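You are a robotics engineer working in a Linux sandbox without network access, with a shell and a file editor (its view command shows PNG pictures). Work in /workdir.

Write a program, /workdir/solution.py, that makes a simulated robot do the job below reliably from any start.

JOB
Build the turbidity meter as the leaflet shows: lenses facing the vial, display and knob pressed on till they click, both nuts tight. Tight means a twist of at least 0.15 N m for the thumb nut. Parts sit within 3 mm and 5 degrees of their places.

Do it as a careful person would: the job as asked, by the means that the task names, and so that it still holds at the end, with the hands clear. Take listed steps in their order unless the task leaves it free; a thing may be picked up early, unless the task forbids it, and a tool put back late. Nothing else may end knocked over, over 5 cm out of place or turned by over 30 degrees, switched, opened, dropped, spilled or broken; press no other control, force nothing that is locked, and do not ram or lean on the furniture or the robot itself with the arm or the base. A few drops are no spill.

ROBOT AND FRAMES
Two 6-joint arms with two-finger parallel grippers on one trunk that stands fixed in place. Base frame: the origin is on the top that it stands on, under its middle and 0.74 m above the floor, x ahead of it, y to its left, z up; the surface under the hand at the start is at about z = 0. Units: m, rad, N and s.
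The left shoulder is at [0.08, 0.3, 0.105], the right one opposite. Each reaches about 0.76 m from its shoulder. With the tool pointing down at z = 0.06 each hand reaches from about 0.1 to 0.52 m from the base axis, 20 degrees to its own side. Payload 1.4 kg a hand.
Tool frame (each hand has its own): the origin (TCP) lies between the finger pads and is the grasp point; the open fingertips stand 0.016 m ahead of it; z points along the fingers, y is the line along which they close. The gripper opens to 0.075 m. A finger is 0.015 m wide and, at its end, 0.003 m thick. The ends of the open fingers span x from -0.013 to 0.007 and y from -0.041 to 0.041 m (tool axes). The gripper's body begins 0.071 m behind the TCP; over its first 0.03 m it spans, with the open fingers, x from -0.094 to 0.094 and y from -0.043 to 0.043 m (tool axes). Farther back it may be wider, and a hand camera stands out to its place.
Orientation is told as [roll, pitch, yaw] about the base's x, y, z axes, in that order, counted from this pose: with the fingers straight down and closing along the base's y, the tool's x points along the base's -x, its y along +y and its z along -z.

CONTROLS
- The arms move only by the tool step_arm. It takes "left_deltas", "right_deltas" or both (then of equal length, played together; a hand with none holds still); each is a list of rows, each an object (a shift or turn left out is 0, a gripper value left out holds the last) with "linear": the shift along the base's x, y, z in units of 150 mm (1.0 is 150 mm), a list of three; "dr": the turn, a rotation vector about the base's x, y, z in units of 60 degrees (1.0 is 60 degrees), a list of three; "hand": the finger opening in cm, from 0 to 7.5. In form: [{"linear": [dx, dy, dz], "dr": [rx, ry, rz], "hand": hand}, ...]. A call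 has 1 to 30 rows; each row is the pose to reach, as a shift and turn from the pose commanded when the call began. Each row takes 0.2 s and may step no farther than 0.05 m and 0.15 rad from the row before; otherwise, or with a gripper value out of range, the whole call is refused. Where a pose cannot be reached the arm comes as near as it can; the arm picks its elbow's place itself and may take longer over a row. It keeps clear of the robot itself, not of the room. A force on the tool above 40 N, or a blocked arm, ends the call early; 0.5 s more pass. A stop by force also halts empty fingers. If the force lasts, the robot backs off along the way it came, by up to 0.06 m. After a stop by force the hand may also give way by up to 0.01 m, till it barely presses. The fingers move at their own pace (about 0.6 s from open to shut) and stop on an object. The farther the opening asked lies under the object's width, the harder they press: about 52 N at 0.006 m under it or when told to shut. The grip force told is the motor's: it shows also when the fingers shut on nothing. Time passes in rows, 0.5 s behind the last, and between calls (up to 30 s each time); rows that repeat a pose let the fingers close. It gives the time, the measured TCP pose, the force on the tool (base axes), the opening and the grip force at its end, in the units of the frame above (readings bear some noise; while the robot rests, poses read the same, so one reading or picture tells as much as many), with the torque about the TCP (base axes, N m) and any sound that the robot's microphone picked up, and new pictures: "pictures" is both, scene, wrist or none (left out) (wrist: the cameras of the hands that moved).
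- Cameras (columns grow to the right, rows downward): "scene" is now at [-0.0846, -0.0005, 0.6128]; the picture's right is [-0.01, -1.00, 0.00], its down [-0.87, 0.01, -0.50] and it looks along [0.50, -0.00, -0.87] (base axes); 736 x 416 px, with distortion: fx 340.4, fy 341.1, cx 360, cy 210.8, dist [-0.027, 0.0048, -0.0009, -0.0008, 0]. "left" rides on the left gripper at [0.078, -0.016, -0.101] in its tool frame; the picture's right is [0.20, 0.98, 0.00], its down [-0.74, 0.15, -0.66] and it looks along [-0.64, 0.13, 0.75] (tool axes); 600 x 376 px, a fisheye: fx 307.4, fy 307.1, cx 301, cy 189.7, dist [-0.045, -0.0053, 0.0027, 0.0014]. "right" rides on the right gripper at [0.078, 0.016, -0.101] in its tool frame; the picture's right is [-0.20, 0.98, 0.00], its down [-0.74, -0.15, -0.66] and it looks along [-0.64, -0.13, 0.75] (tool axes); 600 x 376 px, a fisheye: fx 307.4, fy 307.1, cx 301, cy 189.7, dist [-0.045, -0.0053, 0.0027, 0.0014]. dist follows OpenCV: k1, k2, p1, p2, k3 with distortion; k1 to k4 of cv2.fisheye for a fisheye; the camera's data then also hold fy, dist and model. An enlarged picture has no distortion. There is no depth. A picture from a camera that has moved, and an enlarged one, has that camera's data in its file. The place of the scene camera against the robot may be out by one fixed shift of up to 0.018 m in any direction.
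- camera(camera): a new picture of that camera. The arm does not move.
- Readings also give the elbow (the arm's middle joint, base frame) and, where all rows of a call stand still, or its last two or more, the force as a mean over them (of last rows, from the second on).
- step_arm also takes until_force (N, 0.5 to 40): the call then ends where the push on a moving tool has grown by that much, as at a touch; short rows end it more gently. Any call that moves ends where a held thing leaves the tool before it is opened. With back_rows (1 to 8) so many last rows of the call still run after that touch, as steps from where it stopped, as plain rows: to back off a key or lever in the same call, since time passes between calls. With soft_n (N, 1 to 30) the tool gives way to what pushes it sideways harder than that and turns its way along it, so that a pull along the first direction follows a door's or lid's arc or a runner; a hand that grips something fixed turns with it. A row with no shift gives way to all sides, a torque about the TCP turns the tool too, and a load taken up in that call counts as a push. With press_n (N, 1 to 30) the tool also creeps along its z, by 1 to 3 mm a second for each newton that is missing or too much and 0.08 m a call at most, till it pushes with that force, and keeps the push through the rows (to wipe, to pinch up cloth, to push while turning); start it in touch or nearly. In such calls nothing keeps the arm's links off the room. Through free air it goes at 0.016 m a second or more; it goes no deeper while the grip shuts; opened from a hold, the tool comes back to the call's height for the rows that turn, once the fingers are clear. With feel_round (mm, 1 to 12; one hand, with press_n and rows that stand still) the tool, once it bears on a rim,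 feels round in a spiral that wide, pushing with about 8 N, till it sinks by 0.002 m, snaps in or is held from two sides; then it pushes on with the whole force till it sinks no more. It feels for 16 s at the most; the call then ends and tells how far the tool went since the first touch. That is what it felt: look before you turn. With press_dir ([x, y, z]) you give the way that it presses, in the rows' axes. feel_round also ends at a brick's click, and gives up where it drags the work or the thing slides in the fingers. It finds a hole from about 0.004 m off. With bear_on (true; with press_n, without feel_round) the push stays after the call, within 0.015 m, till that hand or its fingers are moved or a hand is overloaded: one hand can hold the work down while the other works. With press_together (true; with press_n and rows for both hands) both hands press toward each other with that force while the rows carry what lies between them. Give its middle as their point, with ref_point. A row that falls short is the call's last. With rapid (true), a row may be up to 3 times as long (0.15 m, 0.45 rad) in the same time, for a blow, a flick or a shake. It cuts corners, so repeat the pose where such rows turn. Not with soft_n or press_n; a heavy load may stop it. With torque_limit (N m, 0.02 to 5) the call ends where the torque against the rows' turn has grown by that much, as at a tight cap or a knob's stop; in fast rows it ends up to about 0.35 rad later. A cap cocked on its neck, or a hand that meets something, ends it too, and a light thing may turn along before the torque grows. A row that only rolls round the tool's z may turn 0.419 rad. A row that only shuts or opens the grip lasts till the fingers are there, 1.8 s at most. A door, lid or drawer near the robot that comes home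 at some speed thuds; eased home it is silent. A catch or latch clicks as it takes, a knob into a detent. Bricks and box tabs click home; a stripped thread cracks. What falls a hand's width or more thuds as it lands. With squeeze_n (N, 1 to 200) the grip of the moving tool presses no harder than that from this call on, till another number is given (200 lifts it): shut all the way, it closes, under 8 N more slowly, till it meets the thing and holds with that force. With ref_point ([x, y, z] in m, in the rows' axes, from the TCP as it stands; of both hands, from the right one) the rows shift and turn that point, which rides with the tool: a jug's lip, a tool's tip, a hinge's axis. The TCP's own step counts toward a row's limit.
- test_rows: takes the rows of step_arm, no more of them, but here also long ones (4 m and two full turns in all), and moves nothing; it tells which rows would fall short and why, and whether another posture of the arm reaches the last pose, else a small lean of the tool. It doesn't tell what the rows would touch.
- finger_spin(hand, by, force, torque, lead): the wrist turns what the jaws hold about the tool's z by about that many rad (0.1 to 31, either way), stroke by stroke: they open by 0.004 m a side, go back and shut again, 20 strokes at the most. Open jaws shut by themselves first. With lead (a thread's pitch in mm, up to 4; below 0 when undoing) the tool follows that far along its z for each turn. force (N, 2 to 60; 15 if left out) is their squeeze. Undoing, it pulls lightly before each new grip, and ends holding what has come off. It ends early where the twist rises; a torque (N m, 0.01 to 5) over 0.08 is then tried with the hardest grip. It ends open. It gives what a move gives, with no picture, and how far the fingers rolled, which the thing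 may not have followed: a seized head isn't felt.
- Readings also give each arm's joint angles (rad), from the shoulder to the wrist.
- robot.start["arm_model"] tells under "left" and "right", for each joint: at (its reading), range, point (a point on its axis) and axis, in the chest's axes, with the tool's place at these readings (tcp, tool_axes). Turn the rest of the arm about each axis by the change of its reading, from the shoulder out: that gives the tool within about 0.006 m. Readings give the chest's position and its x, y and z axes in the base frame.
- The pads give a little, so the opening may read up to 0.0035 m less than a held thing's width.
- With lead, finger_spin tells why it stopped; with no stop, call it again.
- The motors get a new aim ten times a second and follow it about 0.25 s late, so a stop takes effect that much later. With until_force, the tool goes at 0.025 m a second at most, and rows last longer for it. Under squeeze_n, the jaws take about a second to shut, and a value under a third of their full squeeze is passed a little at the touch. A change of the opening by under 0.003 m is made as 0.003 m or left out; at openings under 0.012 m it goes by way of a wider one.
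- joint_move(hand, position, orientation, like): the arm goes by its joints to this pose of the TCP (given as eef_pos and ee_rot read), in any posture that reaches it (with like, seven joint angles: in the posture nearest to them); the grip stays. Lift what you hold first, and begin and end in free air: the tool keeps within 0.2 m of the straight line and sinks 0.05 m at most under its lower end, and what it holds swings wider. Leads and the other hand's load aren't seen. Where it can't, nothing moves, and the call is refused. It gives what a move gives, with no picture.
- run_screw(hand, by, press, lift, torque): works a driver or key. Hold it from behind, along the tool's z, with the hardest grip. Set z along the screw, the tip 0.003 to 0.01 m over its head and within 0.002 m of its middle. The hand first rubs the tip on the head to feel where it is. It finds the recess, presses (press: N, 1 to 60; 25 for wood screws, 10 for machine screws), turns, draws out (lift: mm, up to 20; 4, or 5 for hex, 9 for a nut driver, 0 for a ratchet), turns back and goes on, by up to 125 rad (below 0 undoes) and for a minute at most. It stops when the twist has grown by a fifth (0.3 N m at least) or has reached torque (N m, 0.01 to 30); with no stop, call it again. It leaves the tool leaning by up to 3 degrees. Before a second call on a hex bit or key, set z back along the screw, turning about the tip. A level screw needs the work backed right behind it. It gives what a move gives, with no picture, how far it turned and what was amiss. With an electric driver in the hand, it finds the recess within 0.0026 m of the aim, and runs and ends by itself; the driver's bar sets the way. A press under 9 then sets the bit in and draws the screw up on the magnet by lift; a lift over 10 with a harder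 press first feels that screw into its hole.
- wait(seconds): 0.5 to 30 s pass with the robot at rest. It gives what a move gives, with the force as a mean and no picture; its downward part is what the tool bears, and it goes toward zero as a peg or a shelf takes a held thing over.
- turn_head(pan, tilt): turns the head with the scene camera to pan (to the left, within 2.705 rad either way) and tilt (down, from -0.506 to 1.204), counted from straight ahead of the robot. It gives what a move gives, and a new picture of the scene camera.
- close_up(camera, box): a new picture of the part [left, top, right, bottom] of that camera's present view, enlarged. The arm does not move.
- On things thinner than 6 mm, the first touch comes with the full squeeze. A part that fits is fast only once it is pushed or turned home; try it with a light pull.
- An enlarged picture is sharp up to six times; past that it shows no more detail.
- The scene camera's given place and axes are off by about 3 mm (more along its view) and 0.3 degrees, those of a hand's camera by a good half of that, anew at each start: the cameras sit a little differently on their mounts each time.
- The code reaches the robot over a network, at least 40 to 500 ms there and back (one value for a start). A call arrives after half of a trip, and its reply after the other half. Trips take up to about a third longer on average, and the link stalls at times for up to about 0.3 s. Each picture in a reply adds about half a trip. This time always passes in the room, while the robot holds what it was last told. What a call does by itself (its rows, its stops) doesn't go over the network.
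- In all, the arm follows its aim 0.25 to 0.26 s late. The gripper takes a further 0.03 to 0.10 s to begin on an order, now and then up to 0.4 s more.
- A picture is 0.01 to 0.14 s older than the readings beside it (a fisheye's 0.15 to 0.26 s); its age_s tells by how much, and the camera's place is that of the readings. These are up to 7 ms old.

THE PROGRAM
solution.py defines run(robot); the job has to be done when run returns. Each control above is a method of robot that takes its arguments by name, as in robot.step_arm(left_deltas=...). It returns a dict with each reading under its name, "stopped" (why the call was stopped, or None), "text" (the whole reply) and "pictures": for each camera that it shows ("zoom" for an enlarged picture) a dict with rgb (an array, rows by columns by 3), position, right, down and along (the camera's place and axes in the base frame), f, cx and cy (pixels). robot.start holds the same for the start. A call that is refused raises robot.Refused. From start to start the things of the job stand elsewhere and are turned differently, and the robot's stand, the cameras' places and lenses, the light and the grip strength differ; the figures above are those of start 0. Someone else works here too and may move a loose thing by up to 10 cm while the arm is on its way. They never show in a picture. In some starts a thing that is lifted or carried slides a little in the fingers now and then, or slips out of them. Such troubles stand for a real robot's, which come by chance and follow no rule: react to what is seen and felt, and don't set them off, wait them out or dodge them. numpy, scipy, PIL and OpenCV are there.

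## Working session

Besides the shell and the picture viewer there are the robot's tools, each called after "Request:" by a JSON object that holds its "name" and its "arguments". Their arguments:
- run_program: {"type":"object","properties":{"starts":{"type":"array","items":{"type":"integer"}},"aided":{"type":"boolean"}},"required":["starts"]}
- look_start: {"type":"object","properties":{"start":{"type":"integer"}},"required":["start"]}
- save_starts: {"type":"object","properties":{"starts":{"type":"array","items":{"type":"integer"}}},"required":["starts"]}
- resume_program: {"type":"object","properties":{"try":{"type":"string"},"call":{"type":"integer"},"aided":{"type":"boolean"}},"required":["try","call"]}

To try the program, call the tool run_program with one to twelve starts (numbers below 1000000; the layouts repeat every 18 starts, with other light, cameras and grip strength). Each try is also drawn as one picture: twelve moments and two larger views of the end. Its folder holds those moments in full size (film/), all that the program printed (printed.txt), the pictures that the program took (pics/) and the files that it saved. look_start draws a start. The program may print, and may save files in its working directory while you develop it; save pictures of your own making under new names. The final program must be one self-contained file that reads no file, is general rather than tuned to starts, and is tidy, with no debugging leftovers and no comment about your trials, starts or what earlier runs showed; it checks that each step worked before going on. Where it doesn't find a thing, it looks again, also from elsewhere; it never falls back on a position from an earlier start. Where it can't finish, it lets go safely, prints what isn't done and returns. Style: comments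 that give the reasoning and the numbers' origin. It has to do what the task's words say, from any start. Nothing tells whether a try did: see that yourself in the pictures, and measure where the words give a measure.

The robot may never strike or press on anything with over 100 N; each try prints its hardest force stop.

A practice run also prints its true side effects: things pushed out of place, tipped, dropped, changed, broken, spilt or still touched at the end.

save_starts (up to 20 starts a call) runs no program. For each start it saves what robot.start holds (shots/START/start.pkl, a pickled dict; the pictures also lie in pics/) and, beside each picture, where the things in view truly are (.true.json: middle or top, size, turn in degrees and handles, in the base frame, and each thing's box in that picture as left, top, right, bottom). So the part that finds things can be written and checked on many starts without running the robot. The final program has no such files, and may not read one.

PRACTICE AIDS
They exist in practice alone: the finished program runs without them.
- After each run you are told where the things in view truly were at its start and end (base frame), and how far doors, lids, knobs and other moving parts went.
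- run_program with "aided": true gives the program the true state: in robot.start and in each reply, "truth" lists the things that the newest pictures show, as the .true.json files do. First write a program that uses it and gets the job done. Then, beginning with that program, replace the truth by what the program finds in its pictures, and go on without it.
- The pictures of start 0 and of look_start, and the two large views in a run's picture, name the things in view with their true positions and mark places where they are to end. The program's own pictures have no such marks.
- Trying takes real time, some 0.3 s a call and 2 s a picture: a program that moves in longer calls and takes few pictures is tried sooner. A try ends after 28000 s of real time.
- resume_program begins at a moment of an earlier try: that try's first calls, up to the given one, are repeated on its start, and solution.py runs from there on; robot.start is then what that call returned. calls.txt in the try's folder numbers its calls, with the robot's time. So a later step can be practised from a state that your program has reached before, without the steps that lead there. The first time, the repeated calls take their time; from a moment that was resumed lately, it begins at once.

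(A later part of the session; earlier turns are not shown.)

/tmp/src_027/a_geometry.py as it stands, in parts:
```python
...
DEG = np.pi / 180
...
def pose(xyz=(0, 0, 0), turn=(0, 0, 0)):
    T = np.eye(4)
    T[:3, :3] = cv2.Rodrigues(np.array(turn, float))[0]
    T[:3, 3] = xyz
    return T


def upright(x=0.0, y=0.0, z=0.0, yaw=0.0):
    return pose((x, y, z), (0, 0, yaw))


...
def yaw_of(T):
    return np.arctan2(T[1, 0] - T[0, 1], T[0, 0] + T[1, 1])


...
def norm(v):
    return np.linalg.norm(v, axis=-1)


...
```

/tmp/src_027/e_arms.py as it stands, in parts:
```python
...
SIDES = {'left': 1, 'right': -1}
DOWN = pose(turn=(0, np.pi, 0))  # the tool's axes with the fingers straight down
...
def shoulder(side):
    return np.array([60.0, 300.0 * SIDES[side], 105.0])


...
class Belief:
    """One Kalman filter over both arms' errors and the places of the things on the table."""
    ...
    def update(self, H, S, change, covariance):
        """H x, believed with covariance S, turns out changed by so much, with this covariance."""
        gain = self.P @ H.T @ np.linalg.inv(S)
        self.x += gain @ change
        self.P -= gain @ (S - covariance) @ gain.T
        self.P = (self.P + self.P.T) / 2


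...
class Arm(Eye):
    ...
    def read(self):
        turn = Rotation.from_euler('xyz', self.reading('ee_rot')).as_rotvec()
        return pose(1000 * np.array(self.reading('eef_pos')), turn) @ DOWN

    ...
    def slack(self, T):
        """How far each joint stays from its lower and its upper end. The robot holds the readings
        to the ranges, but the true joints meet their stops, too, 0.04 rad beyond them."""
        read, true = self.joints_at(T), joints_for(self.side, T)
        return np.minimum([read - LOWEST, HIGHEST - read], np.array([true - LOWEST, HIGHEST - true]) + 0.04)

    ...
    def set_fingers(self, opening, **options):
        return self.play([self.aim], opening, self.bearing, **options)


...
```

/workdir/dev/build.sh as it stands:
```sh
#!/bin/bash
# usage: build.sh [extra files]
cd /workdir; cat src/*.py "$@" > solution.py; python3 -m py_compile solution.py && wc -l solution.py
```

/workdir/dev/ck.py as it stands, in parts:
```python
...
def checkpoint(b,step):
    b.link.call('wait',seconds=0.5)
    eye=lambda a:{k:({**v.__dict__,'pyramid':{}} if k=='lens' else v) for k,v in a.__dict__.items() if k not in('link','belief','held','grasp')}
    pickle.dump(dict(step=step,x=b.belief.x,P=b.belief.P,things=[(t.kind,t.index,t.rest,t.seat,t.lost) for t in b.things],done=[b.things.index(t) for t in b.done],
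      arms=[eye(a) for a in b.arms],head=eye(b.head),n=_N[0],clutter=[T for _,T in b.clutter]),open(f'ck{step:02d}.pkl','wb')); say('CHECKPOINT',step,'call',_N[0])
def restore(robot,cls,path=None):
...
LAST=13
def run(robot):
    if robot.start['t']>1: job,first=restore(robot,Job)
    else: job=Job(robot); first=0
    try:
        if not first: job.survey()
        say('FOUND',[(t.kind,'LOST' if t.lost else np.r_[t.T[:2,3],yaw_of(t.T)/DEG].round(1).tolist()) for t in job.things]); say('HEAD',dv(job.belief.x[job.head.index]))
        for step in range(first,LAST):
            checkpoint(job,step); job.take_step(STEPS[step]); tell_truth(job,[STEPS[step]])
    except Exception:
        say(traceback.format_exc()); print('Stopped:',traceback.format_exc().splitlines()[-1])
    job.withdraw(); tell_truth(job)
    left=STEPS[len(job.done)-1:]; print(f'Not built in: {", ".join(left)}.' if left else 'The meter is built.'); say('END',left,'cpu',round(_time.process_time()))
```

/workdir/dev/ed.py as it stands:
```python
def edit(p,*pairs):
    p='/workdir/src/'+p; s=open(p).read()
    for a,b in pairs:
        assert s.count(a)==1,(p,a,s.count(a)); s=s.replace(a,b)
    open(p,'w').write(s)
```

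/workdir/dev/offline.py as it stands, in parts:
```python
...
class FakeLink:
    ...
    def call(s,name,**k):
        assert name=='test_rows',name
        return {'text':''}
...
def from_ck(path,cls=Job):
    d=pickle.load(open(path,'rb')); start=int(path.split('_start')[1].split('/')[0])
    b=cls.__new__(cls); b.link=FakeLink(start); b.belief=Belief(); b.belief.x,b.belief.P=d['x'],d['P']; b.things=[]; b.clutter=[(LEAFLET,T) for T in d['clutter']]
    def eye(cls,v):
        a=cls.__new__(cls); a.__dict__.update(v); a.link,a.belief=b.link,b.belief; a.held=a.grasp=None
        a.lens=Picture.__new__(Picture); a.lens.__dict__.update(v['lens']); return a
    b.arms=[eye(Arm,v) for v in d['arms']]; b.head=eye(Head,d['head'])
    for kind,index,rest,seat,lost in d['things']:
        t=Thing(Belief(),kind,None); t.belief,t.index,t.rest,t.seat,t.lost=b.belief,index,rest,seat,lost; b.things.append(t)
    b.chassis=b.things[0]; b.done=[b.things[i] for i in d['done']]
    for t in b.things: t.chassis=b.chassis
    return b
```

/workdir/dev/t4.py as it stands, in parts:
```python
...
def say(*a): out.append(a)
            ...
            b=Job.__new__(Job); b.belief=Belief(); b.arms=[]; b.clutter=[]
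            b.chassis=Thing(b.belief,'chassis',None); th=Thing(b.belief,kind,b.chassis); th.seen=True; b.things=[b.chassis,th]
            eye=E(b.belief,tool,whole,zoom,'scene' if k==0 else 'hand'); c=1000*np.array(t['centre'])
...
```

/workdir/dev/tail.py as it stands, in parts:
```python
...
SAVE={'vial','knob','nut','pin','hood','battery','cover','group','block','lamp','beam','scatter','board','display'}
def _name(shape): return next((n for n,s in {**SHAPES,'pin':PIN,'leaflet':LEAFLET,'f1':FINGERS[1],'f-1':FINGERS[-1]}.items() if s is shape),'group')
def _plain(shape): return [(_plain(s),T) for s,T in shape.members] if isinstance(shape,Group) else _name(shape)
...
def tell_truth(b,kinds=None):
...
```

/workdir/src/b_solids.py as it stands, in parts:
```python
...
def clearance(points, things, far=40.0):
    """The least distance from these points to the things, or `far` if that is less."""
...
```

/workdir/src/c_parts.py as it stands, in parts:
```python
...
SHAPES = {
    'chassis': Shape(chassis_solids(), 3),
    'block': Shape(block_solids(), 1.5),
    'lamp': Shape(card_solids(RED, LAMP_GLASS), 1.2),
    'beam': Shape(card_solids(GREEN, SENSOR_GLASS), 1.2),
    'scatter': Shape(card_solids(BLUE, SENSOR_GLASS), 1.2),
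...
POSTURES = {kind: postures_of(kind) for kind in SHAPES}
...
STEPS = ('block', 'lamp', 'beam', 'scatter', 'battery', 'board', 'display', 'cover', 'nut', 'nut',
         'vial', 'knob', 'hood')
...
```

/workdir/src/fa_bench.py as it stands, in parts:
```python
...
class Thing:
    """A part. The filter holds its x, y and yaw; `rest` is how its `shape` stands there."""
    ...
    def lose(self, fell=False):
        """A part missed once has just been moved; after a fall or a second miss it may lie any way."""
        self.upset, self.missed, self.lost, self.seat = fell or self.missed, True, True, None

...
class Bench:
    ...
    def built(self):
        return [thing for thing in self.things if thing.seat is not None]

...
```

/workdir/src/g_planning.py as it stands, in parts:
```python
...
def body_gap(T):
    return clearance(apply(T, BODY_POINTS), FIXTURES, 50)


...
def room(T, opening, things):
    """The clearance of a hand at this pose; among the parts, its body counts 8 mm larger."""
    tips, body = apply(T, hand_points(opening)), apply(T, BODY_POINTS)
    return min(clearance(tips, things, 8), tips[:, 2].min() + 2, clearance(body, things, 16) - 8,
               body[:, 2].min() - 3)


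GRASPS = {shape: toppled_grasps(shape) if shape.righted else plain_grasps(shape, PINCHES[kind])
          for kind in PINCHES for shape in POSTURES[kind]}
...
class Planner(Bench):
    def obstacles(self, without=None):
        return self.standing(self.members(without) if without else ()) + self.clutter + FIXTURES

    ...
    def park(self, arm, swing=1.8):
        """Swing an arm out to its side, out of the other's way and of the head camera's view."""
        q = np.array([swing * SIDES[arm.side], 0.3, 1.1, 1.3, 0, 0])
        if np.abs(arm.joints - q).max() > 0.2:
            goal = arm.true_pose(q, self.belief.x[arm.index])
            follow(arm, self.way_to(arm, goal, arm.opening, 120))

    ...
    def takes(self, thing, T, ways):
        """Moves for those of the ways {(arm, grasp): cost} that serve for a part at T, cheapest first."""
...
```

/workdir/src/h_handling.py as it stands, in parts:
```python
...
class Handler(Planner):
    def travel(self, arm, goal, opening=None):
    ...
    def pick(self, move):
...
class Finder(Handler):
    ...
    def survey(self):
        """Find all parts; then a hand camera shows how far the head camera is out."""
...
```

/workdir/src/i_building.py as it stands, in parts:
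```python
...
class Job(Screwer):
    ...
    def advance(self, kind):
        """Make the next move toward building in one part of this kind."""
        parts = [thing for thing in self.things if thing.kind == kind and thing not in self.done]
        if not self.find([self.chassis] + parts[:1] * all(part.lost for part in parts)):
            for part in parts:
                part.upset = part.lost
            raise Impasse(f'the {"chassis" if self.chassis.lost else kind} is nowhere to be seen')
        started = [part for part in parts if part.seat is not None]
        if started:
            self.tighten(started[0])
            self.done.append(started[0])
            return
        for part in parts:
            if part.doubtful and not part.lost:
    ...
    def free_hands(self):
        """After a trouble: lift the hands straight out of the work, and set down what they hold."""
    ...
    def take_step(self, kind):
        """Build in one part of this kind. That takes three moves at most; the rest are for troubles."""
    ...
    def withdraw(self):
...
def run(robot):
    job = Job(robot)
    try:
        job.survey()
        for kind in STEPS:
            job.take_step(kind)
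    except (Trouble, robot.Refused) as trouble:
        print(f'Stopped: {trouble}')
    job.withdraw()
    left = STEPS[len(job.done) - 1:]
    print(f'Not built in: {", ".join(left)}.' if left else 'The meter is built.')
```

```bash
cd /workdir/dev; python3 - <<'E'
from ed import edit
edit('i_building.py',("part.upset = part.lost","part.upset |= part.lost"))
import re
s=open('ck.py').read()
s=s.replace("things=[(t.kind,t.index,t.rest,t.seat,t.lost) for t in b.things]","things=[{**{k:v for k,v in t.__dict__.items() if k not in('belief','chassis','shape')},'posture':POSTURES[t.kind].index(t.shape)} for t in b.things]")
s=s.replace("""    for kind,index,rest,seat,lost in d['things']:
        t=Thing.__new__(Thing); t.turns=0; t.belief,t.kind,t.shape,t.index,t.rest,t.seat,t.lost=b.belief,kind,SHAPES[kind],index,rest,seat,lost; b.things.append(t)
""","""    for v in d['things']:
        if not isinstance(v,dict): v=dict(zip(('kind','index','rest','seat','lost'),v),posture=0)
        t=Thing(Belief(),v['kind'],None); t.__dict__.update(v); t.belief,t.shape=b.belief,POSTURES[t.kind][v['posture']]; b.things.append(t)
""")
s=s.replace("        if not first: job.survey()\n","        if fresh: job.survey(); prepare(job)\n")
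s=s.replace("    if robot.start['t']>1: job","    fresh=robot.start['t']<=1\n    if not fresh: job")
s=s.replace("LAST=13\n","LAST=13\ndef prepare(job): pass\n")
open('ck.py','w').write(s)
s=open('offline.py').read()
s=s.replace("""    for kind,index,rest,seat,lost in d['things']:
        t=Thing(Belief(),kind,None); t.belief,t.index,t.rest,t.seat,t.lost=b.belief,index,rest,seat,lost; b.things.append(t)
""","""    for v in d['things']:
        if not isinstance(v,dict): v=dict(zip(('kind','index','rest','seat','lost'),v),posture=0)
        t=Thing(Belief(),v['kind'],None); t.__dict__.update(v); t.belief,t.shape=b.belief,POSTURES[t.kind][v['posture']]; b.things.append(t)
""")
open('offline.py','w').write(s)
s=open('t4.py').read().replace('th.seen=True','th.upset=True'); open('t4.py','w').write(s)
s=open('tail.py').read()
s=s.replace("def _name(shape): return next((n for n,s in {**SHAPES,","def _name(shape): return next((n for n,s in {**{f'{k}{i or \"\"}':s for k in POSTURES for i,s in enumerate(POSTURES[k])},")
open('tail.py','w').write(s)
E
cat > e9.py <<'E'
def drop(b,thing,rng):
    """Topple one part on purpose, to try the recovery."""
    ways={(arm,g):g.cost for arm in b.arms for g in GRASPS[thing.shape]}
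    move=next(b.takes(thing,thing.T,ways)); b.pick(move); arm=move.arm
    things=b.obstacles(thing)
    places=[np.array([x,y,0.]) for x in range(190,380,20) for y in range(-330,331,20) if y*SIDES[arm.side]>-40 and norm(np.array([x,y,105])-shoulder(arm.side))>200]
    place=max(places,key=lambda p:min(70,clearance(p+np.array([[0,0,5.]]),things,200))+rng.uniform(0,15))
    for _ in range(200):
        tip=[(0,45*DEG,0),(0,-40*DEG,0),(40*DEG,0,0),(-40*DEG,0,0)][rng.integers(4)]
        T=upright(*place[:2],rng.uniform(70,100),rng.uniform(-3,3))@pose(turn=tip)@DOWN
        if arm.slack(T).min()>0.1 and room(T,40,things)>7 and body_gap(T)>45: break
    else: T=upright(*place[:2],90)@DOWN
    b.travel(arm,T); arm.set_fingers(min(75,arm.opening+15)); arm.held=None; b.link.call('wait',seconds=2)
    b.park(arm); thing.lose(fell=True); say('DROPPED',thing.kind,place); tell_truth(b,[thing.kind])
def run(robot):
    fresh=robot.start['t']<=1
    start=int(os.getcwd().split('start')[-1].split('_')[0]); rng=np.random.default_rng(start)
    if fresh: job=Job(robot); first=0; job.survey()
    else: job,first=restore(robot,Job)
    try:
        for step in range(first,LAST):
            kind=STEPS[step]
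            if len(POSTURES[kind])>1 and (fresh or step>first) and step!=8:
                try: drop(job,next(t for t in job.things if t.kind==kind and t not in job.done),rng)
                except Exception: say(traceback.format_exc()); job.free_hands()
            checkpoint(job,step); job.take_step(kind); tell_truth(job,[kind])
    except Exception:
        say(traceback.format_exc()); print('Stopped:',traceback.format_exc().splitlines()[-1])
    job.withdraw(); tell_truth(job)
    left=STEPS[len(job.done)-1:]; print(f'Not built in: {", ".join(left)}.' if left else 'The meter is built.'); say('END',left,'cpu',round(_time.process_time()))
_examine=Finder.examine
def examine(self,thing):
    _examine(self,thing); say('EXAMINED',thing.kind,POSTURES[thing.kind].index(thing.shape),thing.T[:2,3],round(yaw_of(thing.T)/DEG)); tell_truth(self,[thing.kind])
Finder.examine=examine
E
cd ..; dev/build.sh dev/tail.py dev/ck.py dev/e9.py; cd dev; python3 t4.py 028_start2 | head -30
```

```text
2355 solution.py
lamp      90 s -> 1      0.80+0.23 0.96+0.76 0.82+0.59 0.92+0.29 0.91+0.30 0.78+0.21 [-3. -1.] 2.2s
lamp      90 h -> 1      0.82+0.22 0.95+0.66 0.75+0.25 0.87+0.21 0.87+0.14 0.86+0.24 [-2.  0.] 2.0s
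lamp      90 h -> 1      0.84+0.37 0.93+0.66 0.77+0.55 0.83+0.59 0.83+0.60 0.88+0.33 [0. 0.] 1.9s
beam      90 s -> 2      0.73+0.29 0.84+0.63 0.94+0.91 0.75+0.20 0.73+0.40 0.77+0.28 [-0. -3.] 1.6s
beam      90 h -> 2      0.80+0.13 0.77+0.55 0.89+0.85 0.81+0.14 0.81+0.06 0.84+0.16 [ 1. -2.] 1.7s
beam      90 h -> 2      0.69+0.32 0.80+0.53 0.95+0.85 0.71+0.20 0.69+0.14 0.77+0.33 [-0. -2.] 1.4s
scatter    0 s -> 0      0.95+0.97 0.78+0.27 0.76+0.29 0.77+0.23 0.78+0.61 0.92+0.66 [-0. -3.] 1.5s
scatter    0 h -> 0      0.92+0.85 0.68+0.16 0.62+0.13 0.83+0.55 0.83+0.27 0.88+0.59 [ 0. -2.] 1.7s
scatter    0 h -> 0      0.93+0.80 0.61+0.11 0.57+0.10 0.83+0.27 0.83+0.27 0.89+0.59 [ 0. -1.] 2.1s
display    0 s -> 0      0.93+0.95 0.60+0.24 0.60+0.24 0.56+0.21 0.56+0.21 0.65+0.63 [-1. -0.] 1.9s
display    0 h -> 0      0.85+0.96 0.50      0.52      0.49      0.49      0.47      [ 1. -1.] 1.1s
display    0 h -> 0      0.88+0.87 0.53      0.53      0.51      0.51      0.48      [ 1. -1.] 1.1s
nut      180 s -> 2      0.87+0.66 0.88+0.69 0.90+0.80 [-5.  1.] 0.4s
nut      180 h -> 2      0.93+0.62 0.92+0.37 0.94+0.67 [0. 0.] 0.4s
nut      180 h -> 2      0.92+0.60 0.90+0.38 0.93+0.63 [ 0. -1.] 0.4s
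nut        0 s -> 0      0.96+0.84 0.92+0.51 0.92+0.60 [-0. -1.] 0.4s
nut        0 h -> 0      0.97+0.76 0.93+0.34 0.94+0.61 [ 0. -0.] 0.4s
nut        0 h -> 0      0.97+0.76 0.92+0.33 0.93+0.25 [ 0. -2.] 0.4s
vial       0 s -> 0      0.85+0.88 0.65+0.23 0.40      [-5. -1.] 0.3s
vial       0 h -> 1 LOST 0.39      0.71+0.20 0.48      [-2. 13.] 0.2s
vial       0 h -> 0 LOST 0.91+0.27 0.64+0.19 0.15      [-2.  0.] 0.2s
knob       0 s -> 0      0.98+0.95 0.85+0.73 0.83+0.82 [-3.  1.] 0.3s
knob       0 h -> 0      0.97+0.90 0.71+0.35 0.69+0.74 [ 0. -0.] 0.3s
knob       0 h -> 0      0.96+0.88 0.78+0.32 0.75+0.71 [2. 0.] 0.3s
hood       0 s -> 0      0.98+0.95 0.97+0.55 0.86+0.66 [-2. -1.] 0.3s
hood       0 h -> 0      0.98+0.77 0.94+0.18 0.84+0.48 [-0.  0.] 0.3s
hood       0 h -> 0      0.98+0.78 0.95+0.21 0.84+0.51 [-0. -1.] 0.3s
```

Request:
{"name": "run_program", "arguments": {"starts": [1,4,7,10,12,15], "aided": true}}

```text
start 1: the program crashed; ended at 11 s after 3 calls; force stops 0; side effects: none; picture: runs/029_start1/film.png
truly, at the start (base frame, m): meter chassis middle [0.169, 0.059, 0.032], turned -173.0 degrees; optics block middle [0.212, 0.246, 0.01], turned -148.0 degrees; lamp card middle [0.354, 0.188, 0.017], turned -86.0 degrees; beam sensor card middle [0.398, 0.205, 0.017], turned -110.0 degrees; scatter sensor card middle [0.279, 0.274, 0.017], turned -119.0 degrees; main board middle [0.314, -0.284, 0.025], turned -171.0 degrees; battery pack middle [0.215, -0.079, 0.011], turned -67.0 degrees; meter cover middle [0.448, 0.053, 0.023], turned -100.0 degrees; measuring vial middle [0.152, 0.143, 0.031], turned 38.0 degrees; light hood middle [0.525, 0.27, 0.017], turned -16.0 degrees; display module middle [0.323, -0.061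, 0.007], turned 41.0 degrees; thumb nut middle [0.287, -0.203, 0.009], turned -1.0 degrees; thumb nut middle [0.36, -0.182, 0.009], turned 111.0 degrees; reading knob middle [0.349, 0.02, 0.009], turned -155.0 degrees; knurled rotor nut middle [0.37, -0.455, 0.007], turned 90.0 degrees; rotor plate middle [0.28, -0.47, 0.004], turned -95.0 degrees
truly, at the end (base frame, m): meter chassis middle [0.169, 0.059, 0.032], turned -173.0 degrees; optics block middle [0.212, 0.246, 0.01], turned -148.0 degrees; lamp card middle [0.354, 0.188, 0.017], turned -86.0 degrees; beam sensor card middle [0.398, 0.205, 0.017], turned -110.0 degrees; scatter sensor card middle [0.279, 0.274, 0.017], turned -119.0 degrees; main board middle [0.314, -0.284, 0.025], turned -171.0 degrees; battery pack middle [0.215, -0.079, 0.011], turned -67.0 degrees; meter cover middle [0.448, 0.053, 0.023], turned -100.0 degrees; measuring vial middle [0.152, 0.143, 0.031], turned 38.0 degrees; light hood middle [0.525, 0.27, 0.017], turned -16.0 degrees; display module middle [0.323, -0.061, 0.007], turned 41.0 degrees; thumb nut middle [0.287, -0.203, 0.009], turned -1.0 degrees; thumb nut middle [0.36, -0.182, 0.009], turned 111.0 degrees; reading knob middle [0.349, 0.02, 0.009], turned -155.0 degrees; knurled rotor nut middle [0.37, -0.455, 0.007], turned 90.0 degrees; rotor plate middle [0.28, -0.47, 0.004], turned -95.0 degrees
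Traceback (most recent call last):
  File "solution.py", line 2339, in run
    if fresh: job=Job(robot); first=0; job.survey()
                                       ~~~~~~~~~~^^
  File "solution.py", line 1817, in survey
    self.find(self.things)
    ~~~~~~~~~^^^^^^^^^^^^^
  File "solution.py", line 1812, in find
    self.search(chart, thing)
    ~~~~~~~~~~~^^^^^^^^^^^^^^
  File "solution.py", line 1800, in search
    if self.confirm(chart, thing, T, shape):
       ~~~~~~~~~~~~^^^^^^^^^^^^^^^^^^^^^^^^
  File "solution.py", line 1768, in confirm
    verdicts = [self.judge(chart, picture, thing, shape, T[:3, 3]) for shape in shapes]
                ~~~~~~~~~~^^^^^^^^^^^^^^^^^^^^^^^^^^^^^^^^^^^^^^^^
  File "solution.py", line 1760, in judge
    say('   JUDGE', thing.kind, self.postures(thing).index(shape), round(likeness, 2), round(fit.quality, 2))
                                ~~~~~~~~~~~~~~~~~~~~~~~~~~^^^^^^^
ValueError: <<run_path>.Group object at 0x7f490b4b2780> is not in list

start 4: the program crashed; ended at 11 s after 3 calls; force stops 0; side effects: none; picture: runs/029_start4/film.png
truly, at the start (base frame, m): meter chassis middle [0.243, 0.356, 0.032], turned -105.0 degrees; optics block middle [0.125, 0.185, 0.01], turned 169.0 degrees; lamp card middle [0.406, 0.222, 0.017], turned -109.0 degrees; beam sensor card middle [0.367, 0.169, 0.017], turned -67.0 degrees; scatter sensor card middle [0.493, 0.272, 0.017], turned -48.0 degrees; main board middle [0.127, -0.014, 0.025], turned 0.0 degrees; battery pack middle [0.309, 0.145, 0.011], turned -8.0 degrees; meter cover middle [0.375, -0.024, 0.023], turned -93.0 degrees; measuring vial middle [0.209, 0.217, 0.031], turned -168.0 degrees; light hood middle [0.46, 0.165, 0.017], turned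 102.0 degrees; display module middle [0.401, -0.166, 0.007], turned -73.0 degrees; thumb nut middle [0.263, 0.031, 0.009], turned -134.0 degrees; thumb nut middle [0.241, -0.21, 0.009], turned -151.0 degrees; reading knob middle [0.197, -0.108, 0.009], turned -144.0 degrees; knurled rotor nut middle [0.37, -0.455, 0.007], turned 90.0 degrees; rotor plate middle [0.28, -0.47, 0.004], turned -95.0 degrees
truly, at the end (base frame, m): meter chassis middle [0.243, 0.356, 0.032], turned -105.0 degrees; optics block middle [0.125, 0.185, 0.01], turned 169.0 degrees; lamp card middle [0.406, 0.222, 0.017], turned -109.0 degrees; beam sensor card middle [0.367, 0.169, 0.017], turned -67.0 degrees; scatter sensor card middle [0.493, 0.272, 0.017], turned -48.0 degrees; main board middle [0.127, -0.014, 0.025], turned 0.0 degrees; battery pack middle [0.309, 0.145, 0.011], turned -8.0 degrees; meter cover middle [0.375, -0.024, 0.023], turned -93.0 degrees; measuring vial middle [0.209, 0.217, 0.031], turned -168.0 degrees; light hood middle [0.46, 0.165, 0.017], turned 102.0 degrees; display module middle [0.401, -0.166, 0.007], turned -73.0 degrees; thumb nut middle [0.263, 0.031, 0.009], turned -134.0 degrees; thumb nut middle [0.241, -0.21, 0.009], turned -151.0 degrees; reading knob middle [0.197, -0.108, 0.009], turned -144.0 degrees; knurled rotor nut middle [0.37, -0.455, 0.007], turned 90.0 degrees; rotor plate middle [0.28, -0.47, 0.004], turned -95.0 degrees
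Traceback (most recent call last):
  File "solution.py", line 2339, in run
    if fresh: job=Job(robot); first=0; job.survey()
                                       ~~~~~~~~~~^^
  File "solution.py", line 1817, in survey
    self.find(self.things)
    ~~~~~~~~~^^^^^^^^^^^^^
  File "solution.py", line 1812, in find
    self.search(chart, thing)
    ~~~~~~~~~~~^^^^^^^^^^^^^^
  File "solution.py", line 1800, in search
    if self.confirm(chart, thing, T, shape):
       ~~~~~~~~~~~~^^^^^^^^^^^^^^^^^^^^^^^^
  File "solution.py", line 1768, in confirm
    verdicts = [self.judge(chart, picture, thing, shape, T[:3, 3]) for shape in shapes]
                ~~~~~~~~~~^^^^^^^^^^^^^^^^^^^^^^^^^^^^^^^^^^^^^^^^
  File "solution.py", line 1760, in judge
    say('   JUDGE', thing.kind, self.postures(thing).index(shape), round(likeness, 2), round(fit.quality, 2))
                                ~~~~~~~~~~~~~~~~~~~~~~~~~~^^^^^^^
ValueError: <<run_path>.Group object at 0x7f31f52d2780> is not in list

start 7: the program crashed; ended at 11 s after 3 calls; force stops 0; side effects: none; picture: runs/029_start7/film.png
truly, at the start (base frame, m): meter chassis middle [0.299, 0.175, 0.032], turned -89.0 degrees; optics block middle [0.482, 0.443, 0.01], turned -107.0 degrees; lamp card middle [0.235, 0.316, 0.017], turned -50.0 degrees; beam sensor card middle [0.241, 0.262, 0.017], turned -91.0 degrees; scatter sensor card middle [0.274, 0.318, 0.017], turned -116.0 degrees; main board middle [0.377, -0.119, 0.025], turned 97.0 degrees; battery pack middle [0.476, 0.161, 0.011], turned 161.0 degrees; meter cover middle [0.405, 0.154, 0.023], turned -93.0 degrees; measuring vial middle [0.369, 0.464, 0.031], turned 134.0 degrees; light hood middle [0.446, 0.308, 0.017], turned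 159.0 degrees; display module middle [0.197, 0.202, 0.007], turned 169.0 degrees; thumb nut middle [0.142, 0.038, 0.009], turned 146.0 degrees; thumb nut middle [0.226, 0.046, 0.009], turned 76.0 degrees; reading knob middle [0.333, 0.007, 0.009], turned -180.0 degrees; knurled rotor nut middle [0.37, -0.355, 0.007], turned 90.0 degrees; nylon roller middle [0.42, -0.42, 0.009], turned -90.0 degrees
truly, at the end (base frame, m): meter chassis middle [0.299, 0.175, 0.032], turned -89.0 degrees; optics block middle [0.482, 0.443, 0.01], turned -107.0 degrees; lamp card middle [0.235, 0.316, 0.017], turned -50.0 degrees; beam sensor card middle [0.241, 0.262, 0.017], turned -91.0 degrees; scatter sensor card middle [0.274, 0.318, 0.017], turned -116.0 degrees; main board middle [0.377, -0.119, 0.025], turned 97.0 degrees; battery pack middle [0.476, 0.161, 0.011], turned 161.0 degrees; meter cover middle [0.405, 0.154, 0.023], turned -93.0 degrees; measuring vial middle [0.369, 0.464, 0.031], turned 134.0 degrees; light hood middle [0.446, 0.308, 0.017], turned 159.0 degrees; display module middle [0.197, 0.202, 0.007], turned 169.0 degrees; thumb nut middle [0.142, 0.038, 0.009], turned 146.0 degrees; thumb nut middle [0.226, 0.046, 0.009], turned 76.0 degrees; reading knob middle [0.333, 0.007, 0.009], turned -180.0 degrees; knurled rotor nut middle [0.37, -0.355, 0.007], turned 90.0 degrees; nylon roller middle [0.42, -0.42, 0.009], turned -90.0 degrees
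Traceback (most recent call last):
  File "solution.py", line 2339, in run
    if fresh: job=Job(robot); first=0; job.survey()
                                       ~~~~~~~~~~^^
  File "solution.py", line 1817, in survey
    self.find(self.things)
    ~~~~~~~~~^^^^^^^^^^^^^
  File "solution.py", line 1812, in find
    self.search(chart, thing)
    ~~~~~~~~~~~^^^^^^^^^^^^^^
  File "solution.py", line 1800, in search
    if self.confirm(chart, thing, T, shape):
       ~~~~~~~~~~~~^^^^^^^^^^^^^^^^^^^^^^^^
  File "solution.py", line 1768, in confirm
    verdicts = [self.judge(chart, picture, thing, shape, T[:3, 3]) for shape in shapes]
                ~~~~~~~~~~^^^^^^^^^^^^^^^^^^^^^^^^^^^^^^^^^^^^^^^^
  File "solution.py", line 1760, in judge
    say('   JUDGE', thing.kind, self.postures(thing).index(shape), round(likeness, 2), round(fit.quality, 2))
                                ~~~~~~~~~~~~~~~~~~~~~~~~~~^^^^^^^
ValueError: <<run_path>.Group object at 0x7ff11e8d2780> is not in list

start 10: the program crashed; ended at 11 s after 3 calls; force stops 0; side effects: none; picture: runs/029_start10/film.png
truly, at the start (base frame, m): meter chassis middle [0.169, -0.074, 0.032], turned 3.0 degrees; optics block middle [0.117, 0.032, 0.01], turned 27.0 degrees; lamp card middle [0.233, 0.156, 0.017], turned -53.0 degrees; beam sensor card middle [0.335, 0.15, 0.017], turned -73.0 degrees; scatter sensor card middle [0.206, 0.213, 0.017], turned -89.0 degrees; main board middle [0.312, -0.214, 0.025], turned -29.0 degrees; battery pack middle [0.266, 0.21, 0.011], turned 102.0 degrees; meter cover middle [0.358, -0.02, 0.023], turned -99.0 degrees; measuring vial middle [0.412, 0.137, 0.031], turned 51.0 degrees; light hood middle [0.267, 0.102, 0.017], turned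 115.0 degrees; display module middle [0.274, -0.289, 0.007], turned 154.0 degrees; thumb nut middle [0.211, -0.287, 0.009], turned 168.0 degrees; thumb nut middle [0.204, -0.368, 0.009], turned 52.0 degrees; reading knob middle [0.127, -0.257, 0.009], turned 72.0 degrees; knurled rotor nut middle [0.32, -0.505, 0.007], turned 90.0 degrees; meter leaflet middle [0.572, -0.084, 0.133], turned -91.0 degrees
truly, at the end (base frame, m): meter chassis middle [0.169, -0.074, 0.032], turned 3.0 degrees; optics block middle [0.117, 0.032, 0.01], turned 27.0 degrees; lamp card middle [0.233, 0.156, 0.017], turned -53.0 degrees; beam sensor card middle [0.335, 0.15, 0.017], turned -73.0 degrees; scatter sensor card middle [0.206, 0.213, 0.017], turned -89.0 degrees; main board middle [0.312, -0.214, 0.025], turned -29.0 degrees; battery pack middle [0.266, 0.21, 0.011], turned 102.0 degrees; meter cover middle [0.358, -0.02, 0.023], turned -99.0 degrees; measuring vial middle [0.412, 0.137, 0.031], turned 51.0 degrees; light hood middle [0.267, 0.102, 0.017], turned 115.0 degrees; display module middle [0.274, -0.289, 0.007], turned 154.0 degrees; thumb nut middle [0.211, -0.287, 0.009], turned 168.0 degrees; thumb nut middle [0.204, -0.368, 0.009], turned 52.0 degrees; reading knob middle [0.127, -0.257, 0.009], turned 72.0 degrees; knurled rotor nut middle [0.32, -0.505, 0.007], turned 90.0 degrees; meter leaflet middle [0.572, -0.084, 0.133], turned -91.0 degrees
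Traceback (most recent call last):
  File "solution.py", line 2339, in run
    if fresh: job=Job(robot); first=0; job.survey()
                                       ~~~~~~~~~~^^
  File "solution.py", line 1817, in survey
    self.find(self.things)
    ~~~~~~~~~^^^^^^^^^^^^^
  File "solution.py", line 1812, in find
    self.search(chart, thing)
    ~~~~~~~~~~~^^^^^^^^^^^^^^
  File "solution.py", line 1800, in search
    if self.confirm(chart, thing, T, shape):
       ~~~~~~~~~~~~^^^^^^^^^^^^^^^^^^^^^^^^
  File "solution.py", line 1768, in confirm
    verdicts = [self.judge(chart, picture, thing, shape, T[:3, 3]) for shape in shapes]
                ~~~~~~~~~~^^^^^^^^^^^^^^^^^^^^^^^^^^^^^^^^^^^^^^^^
  File "solution.py", line 1760, in judge
    say('   JUDGE', thing.kind, self.postures(thing).index(shape), round(likeness, 2), round(fit.quality, 2))
                                ~~~~~~~~~~~~~~~~~~~~~~~~~~^^^^^^^
ValueError: <<run_path>.Group object at 0x7ff0df7aa780> is not in list

start 12: the program crashed; ended at 13 s after 3 calls; force stops 0; side effects: none; picture: runs/029_start12/film.png
truly, at the start (base frame, m): meter chassis middle [0.238, 0.07, 0.032], turned 17.0 degrees; optics block middle [0.177, -0.053, 0.01], turned 169.0 degrees; lamp card middle [0.41, 0.003, 0.017], turned -113.0 degrees; beam sensor card middle [0.405, 0.108, 0.017], turned -107.0 degrees; scatter sensor card middle [0.287, 0.186, 0.017], turned -58.0 degrees; main board middle [0.214, -0.245, 0.025], turned 64.0 degrees; battery pack middle [0.266, -0.09, 0.011], turned -179.0 degrees; meter cover middle [0.378, -0.17, 0.023], turned -85.0 degrees; measuring vial middle [0.224, 0.209, 0.031], turned 8.0 degrees; light hood middle [0.286, 0.295, 0.017], turned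 158.0 degrees; display module middle [0.272, -0.389, 0.007], turned 164.0 degrees; thumb nut middle [0.467, -0.261, 0.009], turned 15.0 degrees; thumb nut middle [0.518, -0.281, 0.009], turned -147.0 degrees; reading knob middle [0.075, -0.052, 0.009], turned -145.0 degrees; knurled rotor nut middle [0.37, -0.555, 0.007], turned 90.0 degrees; meter leaflet middle [0.568, 0.032, 0.133], turned -91.0 degrees
truly, at the end (base frame, m): meter chassis middle [0.238, 0.07, 0.032], turned 17.0 degrees; optics block middle [0.177, -0.053, 0.01], turned 169.0 degrees; lamp card middle [0.41, 0.003, 0.017], turned -113.0 degrees; beam sensor card middle [0.405, 0.108, 0.017], turned -107.0 degrees; scatter sensor card middle [0.287, 0.186, 0.017], turned -58.0 degrees; main board middle [0.214, -0.245, 0.025], turned 64.0 degrees; battery pack middle [0.266, -0.09, 0.011], turned -179.0 degrees; meter cover middle [0.378, -0.17, 0.023], turned -85.0 degrees; measuring vial middle [0.224, 0.209, 0.031], turned 8.0 degrees; light hood middle [0.286, 0.295, 0.017], turned 158.0 degrees; display module middle [0.272, -0.389, 0.007], turned 164.0 degrees; thumb nut middle [0.467, -0.261, 0.009], turned 15.0 degrees; thumb nut middle [0.518, -0.281, 0.009], turned -147.0 degrees; reading knob middle [0.075, -0.052, 0.009], turned -145.0 degrees; knurled rotor nut middle [0.37, -0.555, 0.007], turned 90.0 degrees; meter leaflet middle [0.568, 0.032, 0.133], turned -91.0 degrees
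Traceback (most recent call last):
  File "solution.py", line 2339, in run
    if fresh: job=Job(robot); first=0; job.survey()
                                       ~~~~~~~~~~^^
  File "solution.py", line 1817, in survey
    self.find(self.things)
    ~~~~~~~~~^^^^^^^^^^^^^
  File "solution.py", line 1812, in find
    self.search(chart, thing)
    ~~~~~~~~~~~^^^^^^^^^^^^^^
  File "solution.py", line 1800, in search
    if self.confirm(chart, thing, T, shape):
       ~~~~~~~~~~~~^^^^^^^^^^^^^^^^^^^^^^^^
  File "solution.py", line 1768, in confirm
    verdicts = [self.judge(chart, picture, thing, shape, T[:3, 3]) for shape in shapes]
                ~~~~~~~~~~^^^^^^^^^^^^^^^^^^^^^^^^^^^^^^^^^^^^^^^^
  File "solution.py", line 1760, in judge
    say('   JUDGE', thing.kind, self.postures(thing).index(shape), round(likeness, 2), round(fit.quality, 2))
                                ~~~~~~~~~~~~~~~~~~~~~~~~~~^^^^^^^
ValueError: <<run_path>.Group object at 0x7f949b0d2780> is not in list

start 15: the program crashed; ended at 14 s after 3 calls; force stops 0; side effects: none; picture: runs/029_start15/film.png
truly, at the start (base frame, m): meter chassis middle [0.139, -0.144, 0.032], turned -6.0 degrees; optics block middle [0.146, 0.11, 0.01], turned 117.0 degrees; lamp card middle [0.317, 0.03, 0.017], turned -55.0 degrees; beam sensor card middle [0.354, -0.02, 0.017], turned -96.0 degrees; scatter sensor card middle [0.325, 0.164, 0.017], turned -87.0 degrees; main board middle [0.389, -0.35, 0.025], turned -53.0 degrees; battery pack middle [0.339, -0.511, 0.011], turned 126.0 degrees; meter cover middle [0.405, -0.15, 0.023], turned -90.0 degrees; measuring vial middle [0.48, -0.162, 0.031], turned 27.0 degrees; light hood middle [0.268, 0.164, 0.017], turned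 82.0 degrees; display module middle [0.244, -0.225, 0.007], turned -4.0 degrees; thumb nut middle [0.19, -0.304, 0.009], turned -92.0 degrees; thumb nut middle [0.341, -0.277, 0.009], turned -115.0 degrees; reading knob middle [0.326, -0.195, 0.009], turned 20.0 degrees; meter leaflet middle [0.623, -0.213, 0.133], turned -89.0 degrees; knurled rotor nut middle [0.37, -0.655, 0.007], turned 90.0 degrees
truly, at the end (base frame, m): meter chassis middle [0.139, -0.144, 0.032], turned -6.0 degrees; optics block middle [0.146, 0.11, 0.01], turned 117.0 degrees; lamp card middle [0.317, 0.03, 0.017], turned -55.0 degrees; beam sensor card middle [0.354, -0.02, 0.017], turned -96.0 degrees; scatter sensor card middle [0.325, 0.164, 0.017], turned -87.0 degrees; main board middle [0.389, -0.35, 0.025], turned -53.0 degrees; battery pack middle [0.339, -0.511, 0.011], turned 126.0 degrees; meter cover middle [0.405, -0.15, 0.023], turned -90.0 degrees; measuring vial middle [0.48, -0.162, 0.031], turned 27.0 degrees; light hood middle [0.268, 0.164, 0.017], turned 82.0 degrees; display module middle [0.244, -0.225, 0.007], turned -4.0 degrees; thumb nut middle [0.19, -0.304, 0.009], turned -92.0 degrees; thumb nut middle [0.341, -0.277, 0.009], turned -115.0 degrees; reading knob middle [0.326, -0.195, 0.009], turned 20.0 degrees; meter leaflet middle [0.623, -0.213, 0.133], turned -89.0 degrees; knurled rotor nut middle [0.37, -0.655, 0.007], turned 90.0 degrees
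Traceback (most recent call last):
  File "solution.py", line 2339, in run
    if fresh: job=Job(robot); first=0; job.survey()
                                       ~~~~~~~~~~^^
  File "solution.py", line 1817, in survey
    self.find(self.things)
    ~~~~~~~~~^^^^^^^^^^^^^
  File "solution.py", line 1812, in find
    self.search(chart, thing)
    ~~~~~~~~~~~^^^^^^^^^^^^^^
  File "solution.py", line 1800, in search
    if self.confirm(chart, thing, T, shape):
       ~~~~~~~~~~~~^^^^^^^^^^^^^^^^^^^^^^^^
  File "solution.py", line 1768, in confirm
    verdicts = [self.judge(chart, picture, thing, shape, T[:3, 3]) for shape in shapes]
                ~~~~~~~~~~^^^^^^^^^^^^^^^^^^^^^^^^^^^^^^^^^^^^^^^^
  File "solution.py", line 1760, in judge
    say('   JUDGE', thing.kind, self.postures(thing).index(shape), round(likeness, 2), round(fit.quality, 2))
                                ~~~~~~~~~~~~~~~~~~~~~~~~~~^^^^^^^
ValueError: <<run_path>.Group object at 0x7f82d49aa780> is not in list
```

```bash
cd /workdir; sed -i "s/self.postures(thing).index(shape), /_name(shape), /" src/h_handling.py; grep -n "JUDGE" src/*.py; dev/build.sh dev/tail.py dev/ck.py dev/e9.py
```

```text
src/h_handling.py:156:            say('   JUDGE', thing.kind, _name(shape), round(likeness, 2))
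src/h_handling.py:161:        say('   JUDGE', thing.kind, _name(shape), round(likeness, 2), round(fit.quality, 2))
2355 solution.py
```

Request:
{"name": "run_program", "arguments": {"starts": [1,7,12,15], "aided": true}}

```text
start 1: the program ran to its end; ended at 2626 s after 1753 calls; force stops 0; side effects: none; picture: runs/030_start1/film.png
truly, at the start (base frame, m): meter chassis middle [0.169, 0.059, 0.032], turned -173.0 degrees; optics block middle [0.212, 0.246, 0.01], turned -148.0 degrees; lamp card middle [0.354, 0.188, 0.017], turned -86.0 degrees; beam sensor card middle [0.398, 0.205, 0.017], turned -110.0 degrees; scatter sensor card middle [0.279, 0.274, 0.017], turned -119.0 degrees; main board middle [0.314, -0.284, 0.025], turned -171.0 degrees; battery pack middle [0.215, -0.079, 0.011], turned -67.0 degrees; meter cover middle [0.448, 0.053, 0.023], turned -100.0 degrees; measuring vial middle [0.152, 0.143, 0.031], turned 38.0 degrees; light hood middle [0.525, 0.27, 0.017], turned -16.0 degrees; display module middle [0.323, -0.061, 0.007], turned 41.0 degrees; thumb nut middle [0.287, -0.203, 0.009], turned -1.0 degrees; thumb nut middle [0.36, -0.182, 0.009], turned 111.0 degrees; reading knob middle [0.349, 0.02, 0.009], turned -155.0 degrees; knurled rotor nut middle [0.37, -0.455, 0.007], turned 90.0 degrees; rotor plate middle [0.28, -0.47, 0.004], turned -95.0 degrees
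truly, at the end (base frame, m): meter chassis middle [0.169, 0.059, 0.032], turned -173.0 degrees; optics block middle [0.216, 0.064, 0.022], turned -173.0 degrees; main board middle [0.151, 0.057, 0.037], turned -173.0 degrees; meter cover middle [0.168, 0.059, 0.035], turned -173.0 degrees; measuring vial middle [0.152, 0.143, 0.031], turned 38.0 degrees; light hood middle [0.525, 0.27, 0.017], turned -16.0 degrees; display module middle [0.161, 0.058, 0.04], turned -173.0 degrees; thumb nut middle [0.259, 0.07, 0.06], turned -136.0 degrees; thumb nut middle [0.355, -0.173, 0.011], turned 123.0 degrees; reading knob middle [0.349, 0.02, 0.009], turned -155.0 degrees; pump rotor middle [0.272, -0.559, 0.016], turned -87.0 degrees; rotor plate middle [0.28, -0.47, 0.004], turned -95.0 degrees
scatter: the left arm was stopped on its way: stopped in row 11 (left hand): the held thing left the tool; the commanded pose is now the measured one
battery: the battery is not where it was
display: the display stands the other way round
display: the display stands the other way round
display: the display stands the other way round
display: the display stands the other way round
display: the display stands the other way round
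display: the display stands the other way round
display: the display stands the other way round
display: the display stands the other way round
nut: the right arm was stopped on its way: stopped in row 4 (right hand): the held thing left the tool; the commanded pose is now the measured one
nut: the right arm was stopped on its way: stopped in row 5 (right hand): the held thing left the tool; the commanded pose is now the measured one
nut: the nut is nowhere to be seen
nut: the nut is not where it was
nut: the nut is nowhere to be seen
nut: the nut is not where it was
Stopped: <run_path>.Trouble: the nut could not be built in
Not built in: nut, vial, knob, hood.

start 7: the program ran to its end; ended at 2174 s after 1141 calls; force stops 0; side effects: none; picture: runs/030_start7/film.png
truly, at the start (base frame, m): meter chassis middle [0.299, 0.175, 0.032], turned -89.0 degrees; optics block middle [0.482, 0.443, 0.01], turned -107.0 degrees; lamp card middle [0.235, 0.316, 0.017], turned -50.0 degrees; beam sensor card middle [0.241, 0.262, 0.017], turned -91.0 degrees; scatter sensor card middle [0.274, 0.318, 0.017], turned -116.0 degrees; main board middle [0.377, -0.119, 0.025], turned 97.0 degrees; battery pack middle [0.476, 0.161, 0.011], turned 161.0 degrees; meter cover middle [0.405, 0.154, 0.023], turned -93.0 degrees; measuring vial middle [0.369, 0.464, 0.031], turned 134.0 degrees; light hood middle [0.446, 0.308, 0.017], turned 159.0 degrees; display module middle [0.197, 0.202, 0.007], turned 169.0 degrees; thumb nut middle [0.142, 0.038, 0.009], turned 146.0 degrees; thumb nut middle [0.226, 0.046, 0.009], turned 76.0 degrees; reading knob middle [0.333, 0.007, 0.009], turned -180.0 degrees; knurled rotor nut middle [0.37, -0.355,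 0.007], turned 90.0 degrees; nylon roller middle [0.42, -0.42, 0.009], turned -90.0 degrees
truly, at the end (base frame, m): meter chassis middle [0.298, 0.176, 0.032], turned -89.0 degrees; optics block middle [0.297, 0.223, 0.022], turned -89.0 degrees; scatter sensor card middle [0.312, 0.223, 0.032], turned -90.0 degrees; main board middle [0.298, 0.158, 0.037], turned -89.0 degrees; meter cover middle [0.297, 0.175, 0.035], turned -89.0 degrees; measuring vial middle [0.369, 0.464, 0.031], turned 134.0 degrees; light hood middle [0.446, 0.308, 0.017], turned 159.0 degrees; display module middle [0.298, 0.168, 0.04], turned -89.0 degrees; thumb nut middle [0.21, -0.016, 0.012], turned 43.0 degrees; thumb nut middle [0.296, 0.267, 0.06], turned 172.0 degrees; reading knob middle [0.333, 0.007, 0.009], turned -180.0 degrees; rotor guard middle [0.29, -0.865, 0.012], turned 90.0 degrees; pump rotor middle [0.275, -0.46, 0.016], turned -84.0 degrees
display: the display is not where it was
display: the display is not where it was
nut: the nut is not tight
nut: the nut is not where it was
nut: the nut is not where it was
nut: the nut is not where it was
nut: the nut is not where it was
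nut: the nut is not where it was
nut: the nut is not where it was
nut: the nut is not where it was
nut: the nut is not where it was
nut: the nut is not where it was
nut: the nut is not where it was
nut: the nut is not where it was
nut: the nut is not where it was
Stopped: <run_path>.Trouble: the nut could not be built in
Not built in: nut, vial, knob, hood.

start 12: the program ran to its end; ended at 765 s after 401 calls; force stops 0; side effects: none; picture: runs/030_start12/film.png
truly, at the start (base frame, m): meter chassis middle [0.238, 0.07, 0.032], turned 17.0 degrees; optics block middle [0.177, -0.053, 0.01], turned 169.0 degrees; lamp card middle [0.41, 0.003, 0.017], turned -113.0 degrees; beam sensor card middle [0.405, 0.108, 0.017], turned -107.0 degrees; scatter sensor card middle [0.287, 0.186, 0.017], turned -58.0 degrees; main board middle [0.214, -0.245, 0.025], turned 64.0 degrees; battery pack middle [0.266, -0.09, 0.011], turned -179.0 degrees; meter cover middle [0.378, -0.17, 0.023], turned -85.0 degrees; measuring vial middle [0.224, 0.209, 0.031], turned 8.0 degrees; light hood middle [0.286, 0.295, 0.017], turned 158.0 degrees; display module middle [0.272, -0.389, 0.007], turned 164.0 degrees; thumb nut middle [0.467, -0.261, 0.009], turned 15.0 degrees; thumb nut middle [0.518, -0.281, 0.009], turned -147.0 degrees; reading knob middle [0.075, -0.052, 0.009], turned -145.0 degrees; knurled rotor nut middle [0.37, -0.555, 0.007], turned 90.0 degrees; meter leaflet middle [0.568, 0.032, 0.133], turned -91.0 degrees
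truly, at the end (base frame, m): meter chassis middle [0.238, 0.07, 0.032], turned 17.0 degrees; optics block middle [0.192, 0.056, 0.022], turned 17.0 degrees; lamp card middle [0.174, 0.044, 0.032], turned 107.0 degrees; beam sensor card middle [0.214, 0.056, 0.032], turned -73.0 degrees; scatter sensor card middle [0.283, 0.261, 0.01], turned 158.0 degrees; main board middle [0.214, -0.245, 0.025], turned 64.0 degrees; battery pack middle [0.266, -0.09, 0.011], turned -179.0 degrees; meter cover middle [0.378, -0.17, 0.023], turned -85.0 degrees; measuring vial middle [0.224, 0.209, 0.031], turned 8.0 degrees; light hood middle [0.286, 0.295, 0.017], turned 158.0 degrees; display module middle [0.272, -0.389, 0.007], turned 164.0 degrees; thumb nut middle [0.467, -0.261, 0.009], turned 15.0 degrees; thumb nut middle [0.518, -0.281, 0.009], turned -147.0 degrees; reading knob middle [0.075, -0.052, 0.009], turned -145.0 degrees; pump rotor middle [0.275, -0.66, 0.016], turned -84.0 degrees; rotor plate middle [0.28, -0.57, 0.004], turned -95.0 degrees
scatter: no hand can take the scatter to its seat
scatter: no hand can take the scatter to its seat
scatter: no hand can take the scatter to its seat
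Stopped: <run_path>.Trouble: the scatter could not be built in
Not built in: scatter, battery, board, display, cover, nut, nut, vial, knob, hood.

start 15: the program ran to its end; ended at 2519 s after 1528 calls; force stops 0; side effects: none; picture: runs/030_start15/film.png
truly, at the start (base frame, m): meter chassis middle [0.139, -0.144, 0.032], turned -6.0 degrees; optics block middle [0.146, 0.11, 0.01], turned 117.0 degrees; lamp card middle [0.317, 0.03, 0.017], turned -55.0 degrees; beam sensor card middle [0.354, -0.02, 0.017], turned -96.0 degrees; scatter sensor card middle [0.325, 0.164, 0.017], turned -87.0 degrees; main board middle [0.389, -0.35, 0.025], turned -53.0 degrees; battery pack middle [0.339, -0.511, 0.011], turned 126.0 degrees; meter cover middle [0.405, -0.15, 0.023], turned -90.0 degrees; measuring vial middle [0.48, -0.162, 0.031], turned 27.0 degrees; light hood middle [0.268, 0.164, 0.017], turned 82.0 degrees; display module middle [0.244, -0.225, 0.007], turned -4.0 degrees; thumb nut middle [0.19, -0.304, 0.009], turned -92.0 degrees; thumb nut middle [0.341, -0.277, 0.009], turned -115.0 degrees; reading knob middle [0.326, -0.195, 0.009], turned 20.0 degrees; meter leaflet middle [0.623, -0.213, 0.133], turned -89.0 degrees; knurled rotor nut middle [0.37, -0.655, 0.007], turned 90.0 degrees
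truly, at the end (base frame, m): meter chassis middle [0.138, -0.144, 0.032], turned -7.0 degrees; optics block middle [0.091, -0.139, 0.022], turned -7.0 degrees; main board middle [0.156, -0.146, 0.037], turned -6.0 degrees; meter cover middle [0.138, -0.145, 0.035], turned -6.0 degrees; measuring vial middle [0.37, -0.314, 0.013], turned -170.0 degrees; light hood middle [0.268, 0.164, 0.017], turned 82.0 degrees; display module middle [0.146, -0.145, 0.04], turned -6.0 degrees; thumb nut middle [0.048, -0.134, 0.06], turned -79.0 degrees; thumb nut middle [0.229, -0.154, 0.06], turned -102.0 degrees; reading knob middle [0.326, -0.195, 0.009], turned 20.0 degrees; pump rotor middle [0.275, -0.76, 0.016], turned -84.0 degrees; rotor plate middle [0.28, -0.67, 0.004], turned -95.0 degrees
block: the block is not where it was
nut: the right hand was stopped
vial: the vial is nowhere to be seen
vial: the vial is nowhere to be seen
vial: the vial is nowhere to be seen
Stopped: <run_path>.Trouble: the vial could not be built in
Not built in: vial, knob, hood.
```

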